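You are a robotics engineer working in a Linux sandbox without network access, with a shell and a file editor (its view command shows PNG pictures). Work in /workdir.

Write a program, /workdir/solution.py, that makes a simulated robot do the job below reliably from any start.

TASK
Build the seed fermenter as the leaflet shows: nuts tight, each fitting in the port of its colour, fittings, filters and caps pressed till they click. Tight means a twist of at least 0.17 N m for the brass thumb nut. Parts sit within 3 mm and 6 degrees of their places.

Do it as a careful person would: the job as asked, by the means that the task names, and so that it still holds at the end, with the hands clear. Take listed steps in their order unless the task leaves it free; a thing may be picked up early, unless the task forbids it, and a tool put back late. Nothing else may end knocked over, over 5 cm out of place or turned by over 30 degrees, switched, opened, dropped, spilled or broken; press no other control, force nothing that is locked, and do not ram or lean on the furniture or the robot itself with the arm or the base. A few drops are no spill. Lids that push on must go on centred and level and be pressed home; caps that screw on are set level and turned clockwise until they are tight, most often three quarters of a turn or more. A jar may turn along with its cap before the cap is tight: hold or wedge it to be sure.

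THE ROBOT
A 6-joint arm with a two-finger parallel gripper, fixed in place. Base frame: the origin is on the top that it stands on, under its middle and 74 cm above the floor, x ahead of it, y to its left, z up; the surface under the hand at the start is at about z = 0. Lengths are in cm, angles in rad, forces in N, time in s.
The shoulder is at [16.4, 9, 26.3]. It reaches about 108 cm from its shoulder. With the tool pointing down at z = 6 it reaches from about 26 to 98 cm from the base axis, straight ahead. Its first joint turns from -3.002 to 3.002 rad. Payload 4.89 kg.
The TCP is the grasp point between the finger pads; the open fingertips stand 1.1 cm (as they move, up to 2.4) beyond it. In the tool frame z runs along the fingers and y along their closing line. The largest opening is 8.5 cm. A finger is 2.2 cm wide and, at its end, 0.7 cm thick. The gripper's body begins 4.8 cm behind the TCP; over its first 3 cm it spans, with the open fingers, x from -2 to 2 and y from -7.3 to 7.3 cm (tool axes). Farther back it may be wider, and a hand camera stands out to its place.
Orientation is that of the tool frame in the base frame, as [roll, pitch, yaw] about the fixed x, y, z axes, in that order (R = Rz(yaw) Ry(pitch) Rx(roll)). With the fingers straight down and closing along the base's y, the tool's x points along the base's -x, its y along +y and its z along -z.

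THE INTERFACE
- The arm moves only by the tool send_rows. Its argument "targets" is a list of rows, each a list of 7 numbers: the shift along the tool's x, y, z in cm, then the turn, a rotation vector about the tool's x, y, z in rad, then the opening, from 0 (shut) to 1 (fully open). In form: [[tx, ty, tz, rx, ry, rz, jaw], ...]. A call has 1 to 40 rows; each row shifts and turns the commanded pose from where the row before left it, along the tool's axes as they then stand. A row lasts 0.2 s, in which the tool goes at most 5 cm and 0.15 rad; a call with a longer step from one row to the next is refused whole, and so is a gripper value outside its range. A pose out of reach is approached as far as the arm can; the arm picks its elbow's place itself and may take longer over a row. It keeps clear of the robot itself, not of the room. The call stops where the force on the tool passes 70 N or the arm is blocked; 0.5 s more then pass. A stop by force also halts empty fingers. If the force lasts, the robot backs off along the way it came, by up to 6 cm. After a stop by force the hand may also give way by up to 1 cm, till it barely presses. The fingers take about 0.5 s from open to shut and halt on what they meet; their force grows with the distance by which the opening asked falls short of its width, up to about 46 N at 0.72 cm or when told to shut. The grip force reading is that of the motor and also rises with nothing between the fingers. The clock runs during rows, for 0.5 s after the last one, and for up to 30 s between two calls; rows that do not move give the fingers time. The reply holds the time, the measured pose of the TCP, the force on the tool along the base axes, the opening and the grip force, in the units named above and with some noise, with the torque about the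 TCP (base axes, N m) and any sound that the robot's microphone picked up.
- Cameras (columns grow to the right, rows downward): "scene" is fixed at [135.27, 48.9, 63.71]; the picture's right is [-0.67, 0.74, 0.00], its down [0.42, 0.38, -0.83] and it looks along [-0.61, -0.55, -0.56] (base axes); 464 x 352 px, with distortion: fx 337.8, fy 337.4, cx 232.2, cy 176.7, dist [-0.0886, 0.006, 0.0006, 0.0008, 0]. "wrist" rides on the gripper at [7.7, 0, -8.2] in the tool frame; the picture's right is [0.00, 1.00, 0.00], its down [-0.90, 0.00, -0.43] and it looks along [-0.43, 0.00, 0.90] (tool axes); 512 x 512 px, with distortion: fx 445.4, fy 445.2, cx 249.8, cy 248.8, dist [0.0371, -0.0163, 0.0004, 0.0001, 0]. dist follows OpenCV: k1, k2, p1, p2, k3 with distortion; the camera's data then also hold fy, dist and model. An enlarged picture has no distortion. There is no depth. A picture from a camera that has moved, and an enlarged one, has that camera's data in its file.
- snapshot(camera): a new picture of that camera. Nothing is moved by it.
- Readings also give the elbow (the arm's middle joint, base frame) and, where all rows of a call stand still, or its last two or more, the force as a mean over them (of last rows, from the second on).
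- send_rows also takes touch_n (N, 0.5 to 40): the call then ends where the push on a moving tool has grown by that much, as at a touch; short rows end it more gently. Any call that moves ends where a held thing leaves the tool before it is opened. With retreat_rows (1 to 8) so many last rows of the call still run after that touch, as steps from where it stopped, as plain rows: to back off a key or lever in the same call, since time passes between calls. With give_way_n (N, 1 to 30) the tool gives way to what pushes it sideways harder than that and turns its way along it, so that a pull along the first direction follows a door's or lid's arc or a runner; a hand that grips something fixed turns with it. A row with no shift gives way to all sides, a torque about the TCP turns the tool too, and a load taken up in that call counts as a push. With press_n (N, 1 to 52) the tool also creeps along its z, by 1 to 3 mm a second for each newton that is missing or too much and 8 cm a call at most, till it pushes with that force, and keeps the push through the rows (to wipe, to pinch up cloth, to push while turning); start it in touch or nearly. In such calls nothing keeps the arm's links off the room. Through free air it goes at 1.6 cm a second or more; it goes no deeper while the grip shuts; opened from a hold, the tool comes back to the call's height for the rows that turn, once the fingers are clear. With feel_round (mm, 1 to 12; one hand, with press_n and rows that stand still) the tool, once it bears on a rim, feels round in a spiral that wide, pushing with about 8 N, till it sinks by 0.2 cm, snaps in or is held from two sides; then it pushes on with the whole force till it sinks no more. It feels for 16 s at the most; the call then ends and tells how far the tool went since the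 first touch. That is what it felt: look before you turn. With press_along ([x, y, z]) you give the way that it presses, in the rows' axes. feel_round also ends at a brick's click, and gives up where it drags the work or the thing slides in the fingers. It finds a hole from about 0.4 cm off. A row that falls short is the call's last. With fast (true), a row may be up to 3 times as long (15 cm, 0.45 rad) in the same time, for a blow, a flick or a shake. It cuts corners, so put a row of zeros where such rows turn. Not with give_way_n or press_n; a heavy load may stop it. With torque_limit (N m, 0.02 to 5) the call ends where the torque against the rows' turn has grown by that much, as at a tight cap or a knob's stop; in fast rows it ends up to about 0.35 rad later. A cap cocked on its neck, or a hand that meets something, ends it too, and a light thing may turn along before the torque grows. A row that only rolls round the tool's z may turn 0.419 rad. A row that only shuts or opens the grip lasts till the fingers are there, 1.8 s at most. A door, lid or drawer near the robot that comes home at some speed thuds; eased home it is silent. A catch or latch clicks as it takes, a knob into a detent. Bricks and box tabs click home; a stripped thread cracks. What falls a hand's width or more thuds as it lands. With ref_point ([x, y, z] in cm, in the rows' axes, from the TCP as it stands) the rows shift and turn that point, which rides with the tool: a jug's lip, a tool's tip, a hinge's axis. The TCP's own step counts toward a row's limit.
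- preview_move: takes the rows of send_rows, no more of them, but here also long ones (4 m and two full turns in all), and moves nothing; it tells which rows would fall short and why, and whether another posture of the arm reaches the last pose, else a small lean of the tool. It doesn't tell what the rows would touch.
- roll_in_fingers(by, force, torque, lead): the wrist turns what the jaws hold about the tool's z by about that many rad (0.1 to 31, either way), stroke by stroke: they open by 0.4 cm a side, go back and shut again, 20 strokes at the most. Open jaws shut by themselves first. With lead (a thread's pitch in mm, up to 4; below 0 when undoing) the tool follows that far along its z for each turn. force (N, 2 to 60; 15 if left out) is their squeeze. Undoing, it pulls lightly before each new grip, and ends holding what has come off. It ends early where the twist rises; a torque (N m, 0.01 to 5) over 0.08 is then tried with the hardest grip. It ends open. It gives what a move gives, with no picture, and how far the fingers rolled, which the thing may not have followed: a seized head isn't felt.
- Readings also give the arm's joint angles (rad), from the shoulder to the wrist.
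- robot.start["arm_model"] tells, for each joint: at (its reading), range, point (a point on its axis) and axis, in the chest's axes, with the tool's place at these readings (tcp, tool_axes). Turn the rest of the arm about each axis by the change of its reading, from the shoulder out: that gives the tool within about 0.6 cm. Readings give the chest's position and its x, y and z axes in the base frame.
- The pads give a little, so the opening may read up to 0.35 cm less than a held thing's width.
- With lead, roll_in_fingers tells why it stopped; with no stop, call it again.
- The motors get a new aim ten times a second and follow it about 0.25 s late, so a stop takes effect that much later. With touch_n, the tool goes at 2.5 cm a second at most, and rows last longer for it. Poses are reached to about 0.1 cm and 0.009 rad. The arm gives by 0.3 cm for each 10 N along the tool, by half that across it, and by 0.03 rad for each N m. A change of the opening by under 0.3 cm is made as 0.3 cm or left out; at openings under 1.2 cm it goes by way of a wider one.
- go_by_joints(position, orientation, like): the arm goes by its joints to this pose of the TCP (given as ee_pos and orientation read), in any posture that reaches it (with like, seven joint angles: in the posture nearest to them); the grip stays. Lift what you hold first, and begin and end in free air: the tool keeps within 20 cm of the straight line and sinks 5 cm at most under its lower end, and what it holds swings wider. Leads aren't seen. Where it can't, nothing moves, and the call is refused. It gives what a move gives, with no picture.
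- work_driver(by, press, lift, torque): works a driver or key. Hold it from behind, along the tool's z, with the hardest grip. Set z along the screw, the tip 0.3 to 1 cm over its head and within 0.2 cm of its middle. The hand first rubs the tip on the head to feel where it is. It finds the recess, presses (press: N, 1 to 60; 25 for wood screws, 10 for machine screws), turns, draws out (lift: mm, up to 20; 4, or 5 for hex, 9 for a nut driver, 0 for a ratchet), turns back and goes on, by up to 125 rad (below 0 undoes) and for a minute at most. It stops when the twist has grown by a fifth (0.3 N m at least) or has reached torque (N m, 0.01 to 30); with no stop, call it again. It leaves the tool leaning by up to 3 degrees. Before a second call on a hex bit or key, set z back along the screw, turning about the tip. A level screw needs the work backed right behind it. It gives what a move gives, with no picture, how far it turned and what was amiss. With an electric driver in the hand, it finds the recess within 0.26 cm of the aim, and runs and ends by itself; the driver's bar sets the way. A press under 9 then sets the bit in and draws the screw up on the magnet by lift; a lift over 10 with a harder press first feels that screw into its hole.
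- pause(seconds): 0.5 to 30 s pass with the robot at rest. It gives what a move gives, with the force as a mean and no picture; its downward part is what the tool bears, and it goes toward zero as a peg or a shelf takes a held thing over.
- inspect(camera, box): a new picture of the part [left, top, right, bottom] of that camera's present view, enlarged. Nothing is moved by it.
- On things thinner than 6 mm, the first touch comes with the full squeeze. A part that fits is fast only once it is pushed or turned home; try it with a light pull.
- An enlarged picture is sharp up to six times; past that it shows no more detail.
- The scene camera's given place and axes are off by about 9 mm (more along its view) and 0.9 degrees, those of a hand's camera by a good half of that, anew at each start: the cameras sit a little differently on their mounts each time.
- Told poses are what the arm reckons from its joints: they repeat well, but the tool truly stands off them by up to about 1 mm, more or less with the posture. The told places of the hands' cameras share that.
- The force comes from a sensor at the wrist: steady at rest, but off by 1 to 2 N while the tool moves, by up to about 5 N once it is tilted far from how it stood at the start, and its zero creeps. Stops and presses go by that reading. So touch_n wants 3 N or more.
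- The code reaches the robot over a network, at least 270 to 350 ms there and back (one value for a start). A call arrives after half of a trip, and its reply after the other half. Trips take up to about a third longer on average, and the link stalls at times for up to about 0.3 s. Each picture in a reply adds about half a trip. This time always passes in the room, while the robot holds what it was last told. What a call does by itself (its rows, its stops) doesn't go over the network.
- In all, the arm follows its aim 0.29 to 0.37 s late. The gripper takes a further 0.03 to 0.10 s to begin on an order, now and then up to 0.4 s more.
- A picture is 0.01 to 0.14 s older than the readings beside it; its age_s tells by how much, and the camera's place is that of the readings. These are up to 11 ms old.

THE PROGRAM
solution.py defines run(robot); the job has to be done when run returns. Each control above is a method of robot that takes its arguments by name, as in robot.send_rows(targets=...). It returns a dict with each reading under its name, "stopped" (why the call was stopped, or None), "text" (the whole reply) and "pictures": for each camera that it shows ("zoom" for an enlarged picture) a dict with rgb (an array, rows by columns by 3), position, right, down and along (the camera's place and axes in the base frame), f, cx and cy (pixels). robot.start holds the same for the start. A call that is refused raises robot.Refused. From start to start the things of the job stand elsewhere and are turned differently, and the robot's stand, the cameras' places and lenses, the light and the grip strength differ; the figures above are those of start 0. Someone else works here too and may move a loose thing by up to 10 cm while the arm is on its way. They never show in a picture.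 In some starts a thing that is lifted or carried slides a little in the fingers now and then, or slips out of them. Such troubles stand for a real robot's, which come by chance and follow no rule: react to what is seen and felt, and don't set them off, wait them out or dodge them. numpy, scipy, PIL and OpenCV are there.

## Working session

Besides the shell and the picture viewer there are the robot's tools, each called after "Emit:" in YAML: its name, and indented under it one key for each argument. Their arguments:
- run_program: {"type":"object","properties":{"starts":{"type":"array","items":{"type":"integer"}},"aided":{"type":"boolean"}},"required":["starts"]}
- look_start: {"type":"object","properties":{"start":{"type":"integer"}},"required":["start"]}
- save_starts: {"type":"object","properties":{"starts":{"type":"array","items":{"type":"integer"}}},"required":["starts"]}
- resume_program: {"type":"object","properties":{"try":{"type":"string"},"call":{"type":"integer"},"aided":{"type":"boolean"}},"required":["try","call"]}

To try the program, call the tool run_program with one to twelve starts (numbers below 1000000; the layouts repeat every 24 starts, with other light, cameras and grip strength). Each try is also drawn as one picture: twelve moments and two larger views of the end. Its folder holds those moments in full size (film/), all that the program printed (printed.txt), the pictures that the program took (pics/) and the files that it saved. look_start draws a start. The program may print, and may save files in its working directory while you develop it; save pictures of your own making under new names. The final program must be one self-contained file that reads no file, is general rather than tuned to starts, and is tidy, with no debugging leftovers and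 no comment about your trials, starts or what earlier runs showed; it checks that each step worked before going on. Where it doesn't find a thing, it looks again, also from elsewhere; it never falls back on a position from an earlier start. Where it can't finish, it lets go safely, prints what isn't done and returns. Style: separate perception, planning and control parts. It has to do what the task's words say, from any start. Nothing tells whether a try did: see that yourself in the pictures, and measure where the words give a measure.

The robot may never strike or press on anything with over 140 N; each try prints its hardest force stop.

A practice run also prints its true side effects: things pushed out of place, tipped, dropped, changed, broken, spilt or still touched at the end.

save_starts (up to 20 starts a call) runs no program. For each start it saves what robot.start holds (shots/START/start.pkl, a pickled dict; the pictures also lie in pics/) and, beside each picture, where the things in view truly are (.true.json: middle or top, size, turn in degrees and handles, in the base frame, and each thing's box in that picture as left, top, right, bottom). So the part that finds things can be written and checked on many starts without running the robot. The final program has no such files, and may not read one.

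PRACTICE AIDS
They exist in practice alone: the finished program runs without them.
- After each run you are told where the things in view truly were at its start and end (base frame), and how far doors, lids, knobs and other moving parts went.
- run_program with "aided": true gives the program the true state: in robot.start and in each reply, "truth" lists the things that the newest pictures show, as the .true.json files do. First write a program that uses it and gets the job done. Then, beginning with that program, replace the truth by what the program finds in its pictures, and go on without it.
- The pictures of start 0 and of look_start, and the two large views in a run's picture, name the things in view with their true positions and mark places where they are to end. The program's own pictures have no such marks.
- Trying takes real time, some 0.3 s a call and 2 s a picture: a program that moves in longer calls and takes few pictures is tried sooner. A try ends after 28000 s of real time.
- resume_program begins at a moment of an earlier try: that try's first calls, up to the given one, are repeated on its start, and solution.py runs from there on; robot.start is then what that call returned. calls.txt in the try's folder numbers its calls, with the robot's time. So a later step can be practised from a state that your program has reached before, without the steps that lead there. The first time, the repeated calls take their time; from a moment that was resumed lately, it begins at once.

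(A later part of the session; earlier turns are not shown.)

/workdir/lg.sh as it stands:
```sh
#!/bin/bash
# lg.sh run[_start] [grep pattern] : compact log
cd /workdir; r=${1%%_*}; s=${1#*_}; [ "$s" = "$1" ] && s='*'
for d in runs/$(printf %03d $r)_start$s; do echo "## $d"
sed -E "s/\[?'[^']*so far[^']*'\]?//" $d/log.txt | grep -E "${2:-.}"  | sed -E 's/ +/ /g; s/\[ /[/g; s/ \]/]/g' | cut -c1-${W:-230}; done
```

```bash
cd /workdir && ls && cat x8.py && W=220 ./lg.sh 41 'PUSHED|RAKE|DRAG|TROUBLE|EXAMINE|DONE|FAILED|EXC' | head -120
```

```text
a_.py
an1.py
b_.py
bak
base.py
build.sh
cal1.py
cal2.py
cal3.py
cal4.py
cal5.py
cal6.py
cfg.json
cl.py
dev.py
dev2.py
e1.py
e2.py
e_.py
ed.py
idstat.py
keep
lg.sh
lgd.sh
mont.py
mount0.pkl
o1.txt
o2.txt
pics
qs.py
runs
shots
solution.py
src
start0
t1.py
t10.py
t11.py
t12.py
t13.py
t2.py
t3.py
t4.py
t5.py
t6.py
t7.py
t8.py
t9.py
v
x1.py
x2.py
x3.py
x4.py
x5.py
x6.py
x7.py
x8.py
# pushes the cap and the ring out of reach with a rod, then runs the first five steps
shop, arm, eye, P = job.shop, job.arm, job.eye, job.planner
def main(job=job, shop=shop, arm=arm, P=P, robot=robot):
    def where(name):
        robot.snapshot(camera='scene')
        t = [t for t in DEV.get('truth', []) if name in t['name'] and 'centre' in t]
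        return np.array(t[0]['centre']) if t else None
    job.attempt(job.prepare)
    rng = np.random.default_rng(int(abs(shop.thing(VESSEL).pose[0, 3]) * 1000))
    rod = shop.thing(SPARGER); job.pick(rod, P.grasp(rod, rod.pose, [0], arm.roll)[0])
    for kind, name, far in ((SPINDLE_CAP, 'spindle cap', rng.uniform(113, 119)), (SEAL, 'seal ring', rng.uniform(114, 120.5))):
        part = shop.thing(kind); at = part.pose[:3, 3].copy(); was = part.pose
        goal = np.array([far, np.clip(at[1] + rng.uniform(-4, 2), -12, 14) if kind is SPINDLE_CAP else at[1] + rng.uniform(-3, 1), 0])
        for k in range(14):
            d = (goal - at) * (1, 1, 0)
            if norm(d) < 0.8 or at[0] > far: break
            u, n = unit(d), min(norm(d), 2.5 if kind is SPINDLE_CAP else 5) + 0.5
            held = shop.load[1]; ok = None
            for tilt, roll in product(np.radians(np.arange(10, 66, 4)), (0.5, -0.5, 1.2, -1.2)):
                axes = heading(np.pi, tilt) @ turn(roll * UP)
                pose = frame(np.r_[(at - u * (kind.radius + 0.95))[:2], eye.bench + 0.75] - axes @ apply(held, (kind is None, 0, rod.kind.bottom + 0.2)), axes)
                if all(P.room_over(moved(pose, s * n * u), (0, 3), 1.7, (rod,)) > 0.2 for s in (0, 1)): ok = pose; break
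            if ok is None: break
            part.pose = upright((*at[:2], eye.bench))
            try: shop.travel(moved(ok, 3 * UP))
            except Trouble: break
            arm.follow([ok], 0.5, touch_n=4); arm.shift(n * u, 0.4, touch_n=6); arm.shift(3 * UP - 0.5 * u)
            w = where(name); at = w if w is not None else at + (n - 0.5) * u
        log('PUSHED', name, at, 'goal', goal)
        part.pose = upright((*at[:2], eye.bench), yaw_of(was))
    job.free_hand()
    steps = job.steps()
    for action, part, seat in steps[:5]:
        if part.kind in (SPINDLE_CAP, SEAL): job.astray.append(part); job.recover()
        try: job.attempt(action, part, seat); log('DONE', part.kind.name)
        except Trouble as t: log('FAILED', part.kind.name, t, where(part.kind.name)); job.free_hand(); job.astray.clear()
main()
## runs/041_start12
[71|82] !! TROUBLE the air sparger is not where it was
[71|82] PUSHED spindle cap [108.767 10.863 -0.125] goal [118.057 9.747 0.]
## runs/041_start14
[99|121] PUSHED spindle cap [116.7 10.1 0.7] goal [116.6 10.14 0.]
[109|137] PUSHED seal ring [115.4 -2.8 0.6] goal [115.822 -2.557 0.]
[111|141] !! TROUBLE the air sparger is not where it was
## runs/041_start20
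[88|107] PUSHED spindle cap [113.3 9.4 0.7] goal [113.358 9.458 0.]
[98|123] PUSHED seal ring [119.7 0.1 0.6] goal [119.724 0.165 0.]
[126|165] DONE turbine
[146|189] DONE sleeve
[168|217] DONE impeller
[178|239] EXAMINE spindle cap [113.3 9.2 0.6] lean 0 low -0.09 q 0.95 [('purple spindle cap', [113.3, 9.4, 0.7], 0)]
[178|240] DRAG spindle cap None 0s
[178|241] RAKE spindle cap [113.3 9.2 0.6] (array([115.3, 9.3, 0.6]), array([0.574, -0. , -0.819]), array([-4., 0., 0.]))
[190|261] RAKE spindle cap [113.3 9.2 0.6] (array([115.3, 9.3, 0.6]), array([0.574, -0. , -0.819]), array([-4., 0., 0.]))
[214|312] EXAMINE spindle cap [109.7 9.1 0.6] lean 0 low -0.09 q 0.96 [('purple spindle cap', [109.7, 9.2, 0.7], 0)]
[243|359] DONE spindle cap
[246|361] !! TROUBLE there is no place to look from
## runs/041_start22
[78|95] PUSHED spindle cap [114.9 12.9 0.7] goal [115.063 13.257 0.]
[88|110] PUSHED seal ring [116.6 -3.5 0.6] goal [116.508 -3.451 0.]
[119|156] DONE turbine
[141|182] DONE sleeve
[161|211] DONE impeller
[171|232] EXAMINE spindle cap [114.8 12.9 0.7] lean 0 low -0.05 q 0.93 [('purple spindle cap', [114.9, 12.9, 0.7], 0)]
[171|234] DRAG spindle cap None 0s
[171|235] RAKE spindle cap [114.8 12.9 0.7] (array([116.8, 12.9, 0.6]), array([0.616, -0. , -0.788]), array([-4., 0., 0.]))
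[183|256] RAKE spindle cap [114.8 12.9 0.7] (array([116.8, 12.9, 0.6]), array([0.616, -0. , -0.788]), array([-4., 0., 0.]))
[205|301] EXAMINE spindle cap [111.4 13.5 0.7] lean 0 low -0.05 q 0.95 [('purple spindle cap', [111.5, 13.5, 0.7], 0)]
[205|303] DRAG spindle cap None 0s
[205|304] RAKE spindle cap [111.4 13.5 0.7] (array([113.3, 13.5, 0.6]), array([0.53 , -0. , -0.848]), array([-4., 0., 0.]))
[218|327] RAKE spindle cap [111.4 13.5 0.7] (array([113.3, 13.5, 0.6]), array([0.53 , -0. , -0.848]), array([-4., 0., 0.]))
[238|372] EXAMINE spindle cap [107.9 14. 0.7] lean 0 low -0.05 q 0.91 [('purple spindle cap', [108.1, 14.0, 0.7], 0)]
[266|418] DONE spindle cap
[276|451] EXAMINE seal ring [116.4 -3.6 0.6] lean 0 low -0.05 q 0.87 [('red seal ring', [116.6, -3.5, 0.6], 0)]
[276|451] DRAG seal ring None 0s
[276|452] RAKE seal ring [116.4 -3.6 0.6] (array([113.2, -3.2, 0.6]), array([0.485, -0. , -0.875]), array([-4., 0., 0.]))
[288|474] RAKE seal ring [116.4 -3.6 0.6] (array([113.2, -3.2, 0.6]), array([0.485, -0. , -0.875]), array([-4., 0., 0.]))
[310|535] EXAMINE seal ring [112.8 -3.4 0.6] lean 0 low -0.05 q 0.88 [('red seal ring', [113.0, -3.4, 0.6], 0)]
[310|535] DRAG seal ring (array([107.614, -3.169, 3.738]), array([0.512, 0.137, -0.848]), array([-4., 0., 0.])) 0s
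[326|582] EXAMINE seal ring [111.3 -3.5 0.6] lean 0 low -0.05 q 0.94 [('red seal ring', [111.4, -3.4, 0.6], 0)]
[345|608] DONE seal ring
## runs/041_start4
[87|106] PUSHED spindle cap [118.4 2.8 0.7] goal [118.743 2.38 0.]
[97|122] PUSHED seal ring [120.1 -4.2 0.6] goal [120.152 -4.53 0.]
[125|169] DONE turbine
[145|194] DONE sleeve
[165|220] DONE impeller
[168|222] !! TROUBLE there is no place to look from
## runs/041_start8
[92|118] PUSHED spindle cap [116.5 7.9 0.7] goal [116.45 7.755 0.]
[102|135] PUSHED seal ring [114.8 -10.1 0.6] goal [114.759 -10.063 0.]
[116|161] !! TROUBLE the turbine is not where it was
[129|277] EXAMINE turbine [71.3 14.6 1.2] lean 0 low -0.04 q 0.86 [('steel turbine', [71.3, 14.6, 1.2], 0)]
[149|311] DONE turbine
[171|339] DONE sleeve
[196|371] DONE impeller
[206|391] EXAMINE spindle cap [116.5 7.8 0.7] lean 0 low -0.04 q 0.94 [('purple spindle cap', [116.5, 7.9, 0.7], 0)]
[206|392] DRAG spindle cap None 0s
[206|393] RAKE spindle cap [116.5 7.8 0.7] (array([118.9, 7.8, 0.7]), array([0.656, -0. , -0.755]), array([-4., 0., 0.]))
[218|416] RAKE spindle cap [116.5 7.8 0.7] (array([118.8, 8.7, 0.7]), array([0.616, 0.224, -0.755]), array([-3.759, -1.368, 0.]))
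[239|461] EXAMINE spindle cap [116.5 7.8 0.7] lean 0 low -0.04 q 0.91 [('purple spindle cap', [116.5, 7.9, 0.7], 0)]
[239|462] DRAG spindle cap None 0s
[239|463] RAKE spindle cap [116.5 7.8 0.7] (array([119. , 7.8, 0.7]), array([0.656, -0. , -0.755]), array([-4., 0., 0.]))
[251|486] RAKE spindle cap [116.5 7.8 0.7] (array([118.8, 8.7, 0.7]), array([0.616, 0.224, -0.755]), array([-3.759, -1.368, 0.]))
[276|535] EXAMINE spindle cap [116.5 7.8 0.7] lean 0 low -0.04 q 0.90 [('purple spindle cap', [116.5, 7.9, 0.7], 0)]
[276|536] DRAG spindle cap None 0s
[276|537] RAKE spindle cap [116.5 7.8 0.7] (array([118.9, 7.8, 0.7]), array([0.656, -0. , -0.755]), array([-4., 0., 0.]))
[288|559] RAKE spindle cap [116.5 7.8 0.7] (array([118.8, 7.8, 0.7]), array([0.616, -0. , -0.788]), array([-4., 0., 0.]))
[312|608] EXAMINE spindle cap [113.4 8.7 0.7] lean 0 low -0.04 q 0.84 [('purple spindle cap', [113.4, 8.7, 0.7], 0)]
[312|609] DRAG spindle cap None 0s
[312|610] RAKE spindle cap [113.4 8.7 0.7] (array([115.5, 8.7, 0.6]), array([0.53 , -0. , -0.848]), array([-4., 0., 0.]))
[323|628] !! TROUBLE the air sparger is not where it was
[335|676] EXAMINE air sparger [109.5 12. 0.9] lean 90 low 0.04 q 0.63 [('green air sparger', [112.3, 8.8, 0.9], 90)]
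[335|678] DRAG spindle cap None 0s
[335|678] RAKE spindle cap [113.4 8.7 0.7] (array([115.5, 9.4, 0.6]), array([0.539, 0.196, -0.819]), array([-3.759, -1.368, 0.]))
[347|698] RAKE spindle cap [113.4 8.7 0.7] (array([115.5, 8.7, 0.6]), array([0.53 , -0. , -0.848]), array([-4., 0., 0.]))
[369|740] EXAMINE spindle cap [113.7 8.9 0.7] lean 0 low -0.04 q 0.76 [('purple spindle cap', [113.7, 8.9, 0.7], 0)]
[369|741] DRAG spindle cap None 0s
[369|742] RAKE spindle cap [113.7 8.9 0.7] (array([115.8, 9.6, 0.6]), array([0.539, 0.196, -0.819]), array([-3.759, -1.368, 0.]))
[381|760] RAKE spindle cap [113.7 8.9 0.7] (array([115.9, 8.9, 0.6]), array([0.574, -0. , -0.819]), array([-4., 0., 0.]))
[401|801] EXAMINE spindle cap [113.7 8.9 0.7] lean 0 low -0.04 q 0.77 [('purple spindle cap', [113.7, 8.9, 0.7], 0)]
[401|803] DRAG spindle cap None 0s
[401|803] RAKE spindle cap [113.7 8.9 0.7] (array([115.8, 9.7, 0.6]), array([0.539, 0.196, -0.819]), array([-3.759, -1.368, 0.]))
[413|821] RAKE spindle cap [113.7 8.9 0.7] (array([115.9, 8.9, 0.6]), array([0.574, -0. , -0.819]), array([-4., 0., 0.]))
[435|865] EXAMINE spindle cap [113.7 8.9 0.7] lean 0 low -0.04 q 0.78 [('purple spindle cap', [113.7, 8.9, 0.7], 0)]
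[435|867] DRAG spindle cap None 0s
[435|867] RAKE spindle cap [113.7 8.9 0.7] (array([115.8, 9.7, 0.6]), array([0.539, 0.196, -0.819]), array([-3.759, -1.368, 0.]))
[447|887] RAKE spindle cap [113.7 8.9 0.7] (array([115.9, 8.9, 0.6]), array([0.574, -0. , -0.819]), array([-4., 0., 0.]))
[471|933] EXAMINE spindle cap [113.7 8.9 0.7] lean 0 low -0.04 q 0.80 [('purple spindle cap', [113.7, 8.9, 0.7], 0)]
[471|934] DRAG spindle cap None 0s
[471|934] RAKE spindle cap [113.7 8.9 0.7] (array([115.8, 9.6, 0.6]), array([0.539, 0.196, -0.819]), array([-3.759, -1.368, 0.]))
[483|953] RAKE spindle cap [113.7 8.9 0.7] (array([115.9, 8.9, 0.6]), array([0.574, -0. , -0.819]), array([-4., 0., 0.]))
[503|995] EXAMINE spindle cap [113.7 8.9 0.7] lean 0 low -0.04 q 0.73 [('purple spindle cap', [113.7, 8.9, 0.7], 0)]
[503|996] DRAG spindle cap None 0s
[503|997] RAKE spindle cap [113.7 8.9 0.7] (array([115.8, 9.6, 0.6]), array([0.539, 0.196, -0.819]), array([-3.759, -1.368, 0.]))
[515|1015] RAKE spindle cap [113.7 8.9 0.7] (array([115.9, 8.9, 0.6]), array([0.574, -0. , -0.819]), array([-4., 0., 0.]))
[535|1055] EXAMINE spindle cap [113.7 8.9 0.7] lean 0 low -0.04 q 0.68 [('purple spindle cap', [113.7, 8.9, 0.7], 0)]
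[535|1055] !! TROUBLE the spindle cap does not stay upright
[537|1058] DRAG spindle cap None 0s
[537|1059] RAKE spindle cap [113.7 8.9 0.7] (array([115.7, 9.6, 0.6]), array([0.539, 0.196, -0.819]), array([-3.759, -1.368, 0.]))
[549|1075] RAKE spindle cap [113.7 8.9 0.7] (array([115.9, 8.9, 0.6]), array([0.574, -0. , -0.819]), array([-4., 0., 0.]))
[555|1088] !! TROUBLE the sample pipe is not where it was
[565|1104] EXAMINE spindle cap [113.7 8.9 0.7] lean 0 low -0.04 q 0.69 [('purple spindle cap', [113.7, 8.9, 0.7], 0)]
[576|1146] EXAMINE sample pipe [78.1 -17.4 0.9] lean 87 low -0.31 q 0.58 [('orange sample pipe', [82.2, -16.4, 0.7], 86)]
[576|1148] DRAG spindle cap None 0s
[576|1148] RAKE spindle cap [113.7 8.9 0.7] (array([115.8, 9.6, 0.6]), array([0.539, 0.196, -0.819]), array([-3.759, -1.368, 0.]))
[585|1163] !! TROUBLE the acidity probe is not where it was
[596|1202] EXAMINE acidity probe [42.7 -16.8 11.1] lean 0 low 1.01 q 0.75 [('red acidity probe', [42.7, -16.8, 7.1], 0)]
[596|1204] DRAG spindle cap None 0s
[596|1204] RAKE spindle cap [113.7 8.9 0.7] (array([115.8, 9.6, 0.6]), array([0.539, 0.196, -0.819]), array([-3.759, -1.368, 0.]))
[608|1224] RAKE spindle cap [113.7 8.9 0.7] (array([115.9, 8.9, 0.6]), array([0.574, -0. , -0.819]), array([-4., 0., 0.]))
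[630|1267] EXAMINE spindle cap [113.7 8.9 0.7] lean 0 low -0.04 q 0.80 [('purple spindle cap', [113.7, 8.9, 0.7], 0)]
[630|1269] DRAG spindle cap None 0s
[630|1269] RAKE spindle cap [113.7 8.9 0.7] (array([115.8, 9.7, 0.6]), array([0.539, 0.196, -0.819]), array([-3.759, -1.368, 0.]))
[642|1290] RAKE spindle cap [113.7 8.9 0.7] (array([115.9, 8.9, 0.6]), array([0.574, -0. , -0.819]), array([-4., 0., 0.]))
[666|1340] EXAMINE spindle cap [113.7 8.9 0.7] lean 0 low -0.04 q 0.79 [('purple spindle cap', [113.7, 8.9, 0.7], 0)]
[666|1341] DRAG spindle cap None 0s
```

```bash
cd /workdir && cat lg.sh; for f in src/p*.py; do echo == $f; diff bak/src_r38/$(basename $f) $f; done; wc -l src/*
```

```text
#!/bin/bash
# lg.sh run[_start] [grep pattern] : compact log
cd /workdir; r=${1%%_*}; s=${1#*_}; [ "$s" = "$1" ] && s='*'
for d in runs/$(printf %03d $r)_start$s; do echo "## $d"
sed -E "s/\[?'[^']*so far[^']*'\]?//" $d/log.txt | grep -E "${2:-.}"  | sed -E 's/ +/ /g; s/\[ /[/g; s/ \]/]/g' | cut -c1-${W:-230}; done
== src/p0_head.py
== src/p1_parts.py
== src/p2_vision.py
== src/p3_plan.py
10a11
> EASY_REACH = 102.0                     # from the first joint's axis, within which a part can be taken
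182c183
<         return (22 < point[0] < 118 and point[1] < BENCH_EDGE
---
>         return (22 < point[0] < 124 and point[1] < BENCH_EDGE
350,354c351,352
<     def drag(self, thing):
<         """Chooses how the shut fingers take a thing to where the hand has more room: from behind it, or by its top.
< 
<         Returns the tool's pose at the start and its shift from there, or None.
<         """
---
>     def pulls(self, thing):
>         """The place on a thing's top by which to draw it, and the best few shifts to where there is room and reach."""
363c361,372
<             return room - 0.2 * norm(top + shift - MID_BENCH) + 10 * min(self.gap_to_things(way, (thing,)), 0)
---
>             beyond = max(norm((thing.middle + shift - self.linkage.base)[:2]) - EASY_REACH, 0)
>             return (room - 0.2 * norm(top + shift - MID_BENCH) - 2 * beyond
>                     + 10 * min(self.gap_to_things(way, (thing,)), 0))
> 
>         return top, sorted((np.r_[polar(DRAG, angle), 0] for angle in YAWS[::4]), key=merit, reverse=True)[:4]
> 
>     def drag(self, thing):
>         """Chooses how the shut fingers draw a thing over the bench: from behind it, or by its top.
> 
>         Returns the tool's pose at the start and its shift from there, or None.
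>         """
>         top, shifts = self.pulls(thing)
369c378
<         for shift in sorted((np.r_[polar(DRAG, angle), 0] for angle in YAWS[::4]), key=merit, reverse=True)[:4]:
---
>         for shift in shifts:
376a386,402
>         return None
> 
>     def rake(self, thing, load):
>         """Chooses how the end of a long fitting in the hand gets behind a thing, to draw it over the bench.
> 
>         Returns the tool's pose at the start and its shift from there, or None.
>         """
>         (rod, held), (top, shifts) = load, self.pulls(thing)
>         shaft = carried(held, beads((rod.kind.bottom + 0.2) * UP, (0, 0, 0), 0.6, 20))
>         for shift, tilt, roll in product(shifts, np.radians(np.arange(5, 68, 3)), (0.5, -0.5)):
>             axes = heading(np.arctan2(shift[1], shift[0]), tilt) @ turn(roll * UP)
>             pose = frame(np.r_[top[:2], thing.lowest + 0.85] - axes @ shaft[0, :3], axes)
>             while thing.gaps(carried(pose, shaft)).min() < 0.15:
>                 pose = moved(pose, -0.1 * unit(shift))
>             if all(self.room_over(moved(pose, share * shift), (0, HOVER), rod.kind.width, (rod,)) > LEAST_ROOM
>                    for share in (0, 1)) and self.gap_to_things(carried(pose, shaft), (rod,)) > 0:
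>                 return pose, shift
== src/p4_control.py
== src/p5_job.py
== src/p6_build.py
50c50
<         A part that cannot be taken as it lies is first stood up, or drawn to where there is room for that.
---
>         A part that cannot be taken as it lies is first stood up, or drawn to where there is room and reach.
57,58c57,58
<             if part.kind.wall or not self.stand_up(part):
<                 self.drag(part)
---
>             if part.hangs or not (self.stand_up(part) or self.drag(part) or self.rake(part)):
>                 raise Missing(part, 'cannot be reached')
75c75
<         choice = self.planner.upturn(part, self.eye.bench)
---
>         choice = None if part.kind.wall else self.planner.upturn(part, self.eye.bench)
82,92c82,111
<         """Draws a part over the bench with the shut fingers, to where the hand has more room."""
<         arm, choice = self.arm, None if part.hangs else self.planner.drag(part)
<         if choice is None:
<             raise Missing(part, 'cannot be reached')
<         pose, shift = choice
<         arm.grip(0)
<         self.shop.travel(moved(pose, 2 * UP))
<         arm.settle(moved(pose, 0.7 * UP))
<         arm.follow([moved(pose, -0.6 * UP)], 0.15, touch_n=3)
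<         arm.follow([moved(arm.pose, -0.12 * UP), moved(arm.pose, shift - 0.12 * UP)], 0.4, touch_n=12)
<         arm.shift(2 * UP, 1.0)
---
>         """Draws a part over the bench with the shut fingers. Tells whether there was a way to do so."""
>         arm, choice = self.arm, self.planner.drag(part)
>         if choice:
>             pose, shift = choice
>             arm.grip(0)
>             self.shop.travel(moved(pose, 2 * UP))
>             arm.settle(moved(pose, 0.7 * UP))
>             arm.follow([moved(pose, -0.6 * UP)], 0.15, touch_n=3)
>             arm.follow([moved(arm.pose, -0.12 * UP), moved(arm.pose, shift - 0.12 * UP)], 0.4, touch_n=12)
>             arm.shift(2 * UP, 1.0)
>         return bool(choice)
> 
>     def rake(self, part):
>         """Draws a part nearer with the longest fitting in the rack. Tells whether there was a way to do so."""
>         shop, arm = self.shop, self.arm
>         rod = max((thing for thing in shop.things if thing.pose is not None and thing.hangs),
>                   key=lambda thing: thing.kind.grip - thing.kind.bottom, default=None)
>         choice = rod and self.planner.grasp(rod, rod.pose, [0], arm.roll)
>         plan = choice and self.planner.rake(part, (rod, inverse(choice[0])))
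>         if not plan:
>             return False
>         self.pick(rod, choice[0])
>         shop.travel(moved(plan[0], HOVER * UP))
>         shop.measure_load()
>         pose, shift = self.planner.rake(part, shop.load) or plan
>         arm.settle(moved(pose, 2 * UP))
>         arm.follow([pose], 0.2, touch_n=3)
>         arm.shift(shift, 0.3, touch_n=5)
>         arm.shift(2 * UP - 0.2 * shift, 0.5)
>         return True
   159 src/devtail.py
    89 src/kin.py
    92 src/p0_head.py
   332 src/p1_parts.py
   460 src/p2_vision.py
   431 src/p3_plan.py
   118 src/p4_control.py
   392 src/p5_job.py
   414 src/p6_build.py
   203 src/vis.py
  2690 total
```

```bash
cd /workdir && cat src/p6_build.py
```

```text
# ------------------------------------------------------------------------------------------------
# The job
# ------------------------------------------------------------------------------------------------

NUT_TORQUES = (0.35, 0.35, 0.35, 0.25)  # in N m, tried in turn; all are well over the 0.17 that counts as tight
SEATED = 0.3                            # how far over its seat a part may end
ATTEMPTS = 6                            # at each step


class Builder:
    """Puts the parts in their places, in the leaflet's order."""

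    def __init__(self, robot):
        self.shop = Workshop(robot)
        self.arm, self.eye, self.planner = self.shop.arm, self.shop.eye, self.shop.planner
        self.rest_pose = self.arm.pose
        self.ports = self.taken_from = None
        self.astray = []

    def steps(self):
        """The leaflet, as (what is done, the part, its seat)."""
        thing = self.shop.thing
        vessel, plate = thing(VESSEL), thing(PLATE)

        def on(holder, height, entry, x=0.0, y=0.0):
            return Seat(holder, frame((x, y, height)), entry)

        nuts = [(nut, on(vessel, NUT_SEAT, STUD_TOP - NUT_SEAT, *stud))
                for nut, stud in zip([other for other in self.shop.things if other.kind is NUT], STUDS)]
        return [
            *[(self.thread_on, thing(kind), on(vessel, COLLAR + height, SPINDLE_TOP - COLLAR - height))
              for kind, height in ((TURBINE, 0), (SLEEVE, 2.4), (IMPELLER, 4.4))],
            (self.click_in, thing(SPINDLE_CAP), on(vessel, COLLAR + 6.9, 0.7)),
            (self.lay_on, thing(SEAL), on(vessel, RIM - 0.6, 0.6)),
            (self.lay_on, plate, on(vessel, POST_TOP, STUD_TOP - POST_TOP)),
            *[(self.set_nut, *nut) for nut in nuts],
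            *[(self.run_down, *nut) for nut in nuts],
            *[(self.tighten, *nut) for nut in (3 * nuts[::-1])[:-1]],
            *[(self.click_in, thing(kind), on(plate, PLATE_THICKNESS, -kind.bottom, *self.ports[kind]))
              for kind in PORT_FITTINGS],
            (self.click_in, thing(CONDENSER), on(plate, BOSS_TOP, 1.2)),
            *[(self.click_in, thing(kind), on(thing(holder), holder.top - 0.9, 0.9))
              for kind, holder in ((SAMPLE_CAP, SAMPLE_PIPE), (INLET_FILTER, SPARGER), (EXHAUST_FILTER, CONDENSER))]]

    # Taking a part to its seat

    def choose_grasp(self, part, seat):
        """The tool's pose in the part's frame that suits both ends best. Turns the seat to match.

        A part that cannot be taken as it lies is first stood up, or drawn to where there is room and reach.
        """
        for _ in range(6):
            choice = self.planner.grasp(part, seat.pose, self.hand_heights(part, seat), self.arm.roll)
            if choice:
                seat.local = seat.local @ upright((0, 0, 0), choice[1])
                return choice[0]
            if part.hangs or not (self.stand_up(part) or self.drag(part) or self.rake(part)):
                raise Missing(part, 'cannot be reached')
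            if not part.hangs:
                self.astray.append(part)
                self.recover()
        raise Trouble(f'the {part.kind.name} does not stay upright')

    @staticmethod
    def hand_heights(part, seat):
        """The heights over its seat that the hand takes a part through."""
        lowest = 0.0 if seat.entry < 3 or part.kind.rest else max(seat.entry - 3.8, 0)
        return lowest, lowest + 1.5, seat.entry + HOVER

    def stand_up(self, part):
        """Turns a fallen part upright, or part of the way: a fitting into its slot, any other on a free place.

        Tells whether there was a way to do so.
        """
        choice = None if part.kind.wall else self.planner.upturn(part, self.eye.bench)
        if choice:
            self.pick(part, choice[0])
            self.set_down(choice[1])
        return bool(choice)

    def drag(self, part):
        """Draws a part over the bench with the shut fingers. Tells whether there was a way to do so."""
        arm, choice = self.arm, self.planner.drag(part)
        if choice:
            pose, shift = choice
            arm.grip(0)
            self.shop.travel(moved(pose, 2 * UP))
            arm.settle(moved(pose, 0.7 * UP))
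            arm.follow([moved(pose, -0.6 * UP)], 0.15, touch_n=3)
            arm.follow([moved(arm.pose, -0.12 * UP), moved(arm.pose, shift - 0.12 * UP)], 0.4, touch_n=12)
            arm.shift(2 * UP, 1.0)
        return bool(choice)

    def rake(self, part):
        """Draws a part nearer with the longest fitting in the rack. Tells whether there was a way to do so."""
        shop, arm = self.shop, self.arm
        rod = max((thing for thing in shop.things if thing.pose is not None and thing.hangs),
                  key=lambda thing: thing.kind.grip - thing.kind.bottom, default=None)
        choice = rod and self.planner.grasp(rod, rod.pose, [0], arm.roll)
        plan = choice and self.planner.rake(part, (rod, inverse(choice[0])))
        if not plan:
            return False
        self.pick(rod, choice[0])
        shop.travel(moved(plan[0], HOVER * UP))
        shop.measure_load()
        pose, shift = self.planner.rake(part, shop.load) or plan
        arm.settle(moved(pose, 2 * UP))
        arm.follow([pose], 0.2, touch_n=3)
        arm.shift(shift, 0.3, touch_n=5)
        arm.shift(2 * UP - 0.2 * shift, 0.5)
        return True

    def pick(self, part, grasp):
        """Measures a part from close by, grips it and lifts it clear."""
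        shop, arm, kind = self.shop, self.arm, part.kind
        arm.grip(kind.width + 2 * PLAY)
        over = part.highest - pad_corners(part.pose @ grasp, kind.width)[:, 2].min() + 0.6
        shop.travel(moved(part.pose @ grasp, APPROACH * UP))
        views = [shop.look_at(part, 1.2)]
        shop.remeasure(part, views, 1.0)
        arm.settle(moved(part.pose @ grasp, min(over, APPROACH - 1) * UP))
        if arm.follow([part.pose @ grasp], 0.4, touch_n=6):
            raise Missing(part)
        views.append(shop.look_at(part, 0.5))
        shop.remeasure(part, views, 0.3, 0.3)
        arm.grip(0)
        if abs(arm.opening - kind.width + 0.15) > 0.4:
            raise Missing(part)
        held, pose = inverse(views[-1].tool) @ part.pose, arm.pose
        held[1, 3] = inverse(grasp)[1, 3]
        shop.load, self.taken_from = (part, held), part.pose
        stopped = arm.shift(2.5 * UP, 0.5, touch_n=12)
        shop.check_grip()
        if stopped:
            arm.follow([pose], 0.5, touch_n=20)
            shop.load = None
            raise Missing(part, 'does not come up')
        if part.hangs:
            arm.shift((-1 - kind.bottom) * UP, 1.0)
        shop.measure_load()

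    def set_down(self, pose):
        """Sets the load down in about this pose, in the rack or where it can lie."""
        shop, (part, held) = self.shop, self.shop.load
        pose = self.planner.resting_place(part, held, pose, self.eye.bench)
        if Thing(part.kind, pose).hangs:
            slot = Seat(Thing(RACK, pose), np.eye(4), -part.kind.bottom)
            shop.travel(self.tool_over(slot, slot.entry + HOVER))
            self.line_up(slot)
            self.insert(slot, 0.3)
        else:
            shop.travel(moved(pose @ inverse(held), HOVER * UP))
            shop.measure_load()
            self.arm.settle(moved(pose @ inverse(shop.load[1]), UP))
        self.arm.follow([moved(pose @ inverse(shop.load[1]), -0.4 * UP)], 0.2, touch_n=4)
        self.let_go()
        part.pose = shop.settled(part.kind, part.pose)

    def tool_over(self, seat, height):
        """The tool's pose that holds the load this high over the seat."""
        return seat.pose @ frame(height * UP) @ inverse(self.shop.load[1])

    def load_height(self, seat):
        self.shop.check_grip()
        return seat.height(self.arm.pose @ self.shop.load[1])

    def line_up(self, seat):
        """Brings the load just over the seat, till a picture shows the two in line."""
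        part = self.shop.load[0]
        for _ in range(3):
            self.arm.settle(self.tool_over(seat, seat.entry + 0.6))
            if not self.shop.measure_load():
                raise Trouble(f'the {part.kind.name} is not seen in the hand')
            error = inverse(seat.pose) @ part.pose
            if norm(apply(error, part.kind.bottom * UP)[:2]) < 0.07 and norm(lean_of(error)) < 0.012:
                break

    def check_hold(self, seat, grasp):
        """Raises Trouble if the load has turned in the fingers so that the hand no longer has room at the seat."""
        part, held = self.shop.load
        if norm(turn_between(np.eye(4), grasp @ held)) > 0.1 and self.planner.room_over(
                self.tool_over(seat, 0), self.hand_heights(part, seat), part.kind.width + 0.8, (part,)) < 0:
            raise Trouble(f'the {part.kind.name} has turned in the fingers')

    def fetch(self, part, seat):
        """Picks the part up and lines it up over its seat. The plate would hide the vessel, which is seen first."""
        shop = self.shop
        if part.kind is PLATE:
            shop.face(shop.base.middle, 30, 0.0, 0.3)
            shop.remeasure(shop.base, [shop.look_at(shop.base)], 1.0)
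        grasp = self.choose_grasp(part, seat)
        self.pick(part, grasp)
        self.check_hold(seat, grasp)
        shop.travel(self.tool_over(seat, seat.entry + HOVER))
        shop.measure_load()
        self.check_hold(seat, grasp)
        if part.kind is not PLATE:
            mouth = apply(seat.pose, (seat.entry + part.kind.bottom - 1) * UP)
            is_bare = not any(thing.mounted and thing.kind.rest for thing in shop.things)
            lean = 0.02 * (shop.base.kind is PLATE and is_bare)
            shop.remeasure(shop.base, [self.eye.look(mouth, 3), self.eye.look()], 1.0, 0.1, lean)
        self.line_up(seat)

    def lower(self, seat, height, touch=6):
        """Lowers the load to this height over the seat, or till it touches. Returns the height that it got to."""
        now = self.load_height(seat)
        is_over = now > seat.entry + 0.3
        goal = self.tool_over(seat, height) if is_over else moved(self.arm.pose, (height - now) * seat.pose[:3, 2])
        self.arm.follow([goal], 0.2 if now - height < 3.2 else 0.4, touch_n=touch)
        return self.load_height(seat)

    def insert(self, seat, height, most=12):
        """Lowers the load to this height over the seat.

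        Where it catches, the hand yields, then feels for the hole, and then pushes, with this force at most.
        """
        arm, caught_at, tries = self.arm, np.inf, 0
        arm.clicked = False
        for _ in range(7):
            now = self.load_height(seat)
            if now > height + 0.2 and not arm.clicked:
                now = self.lower(seat, height)
            if now < height + 0.2 or arm.clicked:
                return
            caught_at, tries = now, 0 if now < caught_at - 0.3 else tries + 1
            if tries > 3:
                break
            if tries % 2:
                arm.feel_in()
            else:
                arm.press(most if tries else 12, min(now - height - 0.15, 0.3))
        arm.shift((seat.entry + 1 - self.load_height(seat)) * UP, 1.0)
        raise Trouble(f'the {self.shop.load[0].kind.name} does not go into its place')

    def let_go(self):
        part, held = self.shop.load
        self.shop.load, part.pose = None, self.arm.pose @ held
        self.arm.grip(part.kind.width + 0.8)
        self.arm.shift(APPROACH * UP, 1.5)

    def check_seated(self, part, seat, allowance=SEATED):
        part.mounted = False
        part.mounted = self.shop.sits_down(part, seat, allowance)
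        if not part.mounted:
            raise Trouble(f'the {part.kind.name} does not sit down')

    # The kinds of step

    def thread_on(self, part, seat):
        """Takes a part down the spindle as far as the hand goes into the vessel, and lets it slide home."""
        if not part.mounted:
            self.fetch(part, seat)
            self.insert(seat, seat.entry - 0.8)
            stack = [self.shop.thing(kind) for kind in (TURBINE, SLEEVE, IMPELLER)]
            heights = np.arange(self.load_height(seat) - 0.2, 0, -0.2)
            clear = [self.planner.room_over(self.tool_over(seat, height), [0], part.kind.width + 0.8, stack) > 0.3
                     for height in heights] + [False]
            if clear[0]:
                self.lower(seat, heights[np.argmin(clear) - 1], 8)
            self.let_go()
        self.check_seated(part, seat)

    def lay_on(self, part, seat):
        """Lowers a part till its seat bears it."""
        if not part.mounted:
            self.fetch(part, seat)
            if seat.entry > 1:
                self.insert(seat, seat.entry - 0.8)
                self.insert(seat, 0.5)
            self.lower(seat, -0.2, 5)
            self.let_go()
        self.check_seated(part, seat)

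    def click_in(self, part, seat):
        """Presses a part home: in the grip as far as that holds, and then from above."""
        arm, snug = self.arm, np.clip(seat.entry - 0.65, 0.2, 0.5)
        if not part.mounted:
            self.fetch(part, seat)
            if seat.entry > 3:
                self.insert(seat, seat.entry - 0.8)
            self.insert(seat, snug, 26)
            arm.press(26)
            self.let_go()
            self.check_seated(part, seat, SEATED if arm.clicked else SEATED + snug + 0.1)
        if not arm.clicked:
            self.press_from_above(part)
            self.check_seated(part, seat)
        if not arm.clicked:
            raise Trouble(f'the {part.kind.name} does not click')

    def press_from_above(self, part):
        self.shop.touch_top(part, part.kind.top)
        self.arm.press(52)
        self.arm.shift(2 * UP)
        self.arm.grip(part.kind.width + 0.8)

    def set_nut(self, nut, seat):
        if not nut.mounted:
            self.fetch(nut, seat)
            self.insert(seat, 0.6)
            self.let_go()
        self.check_seated(nut, seat, 0.8)

    def spin(self, nut, seat, strokes):
        """Turns the nut by so many long strokes with a light grip, or till it resists."""
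        arm, shop = self.arm, self.shop
        if not nut.mounted:
            self.set_nut(nut, seat)
        arm.grip(NUT.width + 0.9)
        shop.travel(self.planner.stance(nut.middle + APPROACH * UP, arm.opening, [nut], -WRIST_SWING))
        shop.remeasure(shop.base, [self.eye.look()], 0.5, 0.1, 0.02)
        arm.twist(-WRIST_SWING - arm.roll)
        place = apply(seat.pose, seat.height(nut.pose) * UP + holding(NUT, 0, 0, 0)[:3, 3])
        pose = frame(place, heading(yaw_of(arm.pose @ frame(axes=DOWNWARD))))
        arm.settle(moved(pose, 1.6 * UP))
        if arm.follow([pose], 0.4, touch_n=6):
            raise Trouble('the fingers do not get round a nut')
        for _ in range(strokes):
            arm.grip(NUT.width - 0.2)
            stopped = arm.twist(2 * WRIST_SWING, THREAD_PITCH, torque_limit=0.08)
            arm.grip(NUT.width + 0.9)
            if stopped and 'left the tool' not in stopped:
                return
            arm.twist(-WRIST_SWING - arm.roll)

    def run_down(self, nut, seat):
        """Brings a nut down to just over the plate, which one nut alone would tip."""
        for _ in range(2):
            self.spin(nut, seat, round((seat.height(nut.pose) - 0.12) / THREAD_PITCH))
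            self.arm.shift(APPROACH * UP)
            self.check_seated(nut, seat, 0.8)
            if seat.height(nut.pose) < SEATED:
                break

    def tighten(self, nut, seat):
        """Tightens a nut. That draws the plate down and may ease the others, so they take turns several times."""
        self.spin(nut, seat, 6)
        is_tight = any(self.arm.tighten(torque) for torque in NUT_TORQUES)
        self.arm.shift(APPROACH * UP)
        self.shop.remeasure(self.shop.base, [self.eye.look()], 0.5, 0.1, 0.02)
        self.check_seated(nut, seat, 0.8)
        if not is_tight or seat.height(nut.pose) > SEATED:
            raise Trouble('a nut does not get tight')

    # Going through the job

    def free_hand(self):
        """Lifts the hand clear, and puts what it holds back where it was taken from."""
        shop, arm = self.shop, self.arm
        shop.check_grip()
        if shop.load:
            arm.shift(max(3, 1.5 - shop.load[0].kind.bottom) * UP, 1.0)
            self.set_down(self.taken_from)
        else:
            arm.grip(min(max(arm.opening, 1.5) + 0.8, FULL_OPENING))
            arm.shift(APPROACH * UP, 1.5)

    def recover(self, part=None, seat=None):
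        """Frees the hand, and looks again for whatever has gone astray: first on its seat, if it was let go there."""
        self.free_hand()
        while self.astray:
            self.arm.grip(FULL_OPENING)
            if self.astray[0] is not part:
                self.shop.find_again(self.astray[0])
            elif not self.shop.is_on_seat(part, seat):
                self.shop.find_again(part)
                part.mounted = seat.holds(part.pose)
                self.astray += [thing for thing in self.shop.knocked(part) if thing not in self.astray]
            self.astray.pop(0)

    def attempt(self, action, *arguments):
        """Does a step; where it goes wrong, recovers and tries again."""
        for number in range(1, ATTEMPTS + 1):
            try:
                if number > 1:
                    self.recover(*arguments)
                return action(*arguments)
            except Trouble as trouble:
                if isinstance(trouble, Lost) or number == ATTEMPTS:
                    raise
                if isinstance(trouble, Missing) and trouble.thing not in self.astray:
                    self.astray.append(trouble.thing)

    def prepare(self):
        """Calibrates the camera, reads the colours of the ports and finds all the parts."""
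        self.arm.grip(FULL_OPENING)
        if self.ports is None:
            self.ports = self.shop.calibrate()
            self.shop.thing(VESSEL).mounted = True
        self.shop.survey([thing for thing in self.shop.things if thing.pose is None and thing.kind is not RACK])
        self.shop.note_rack()

    def build(self):
        """Goes through the leaflet, tells what is left undone, and takes the hand clear."""
        steps = None
        try:
            self.attempt(self.prepare)
            steps = self.steps()
            while steps:
                self.attempt(*steps[0])
                steps.pop(0)
            print('The fermenter is built.')
        except (Trouble, ArithmeticError, ValueError, cv2.error) as trouble:
            left = ', '.join(dict.fromkeys(part.kind.name for _, part, _ in steps)) if steps else 'all parts'
            print(f'Stopped, as {trouble}. Not done: {left}.')
        try:
            self.free_hand()
            self.shop.travel(moved(self.rest_pose, 5 * UP))
        except Trouble as trouble:
            print(f'The hand could not be taken clear: {trouble}.')


def run(robot):
    Builder(robot).build()
```

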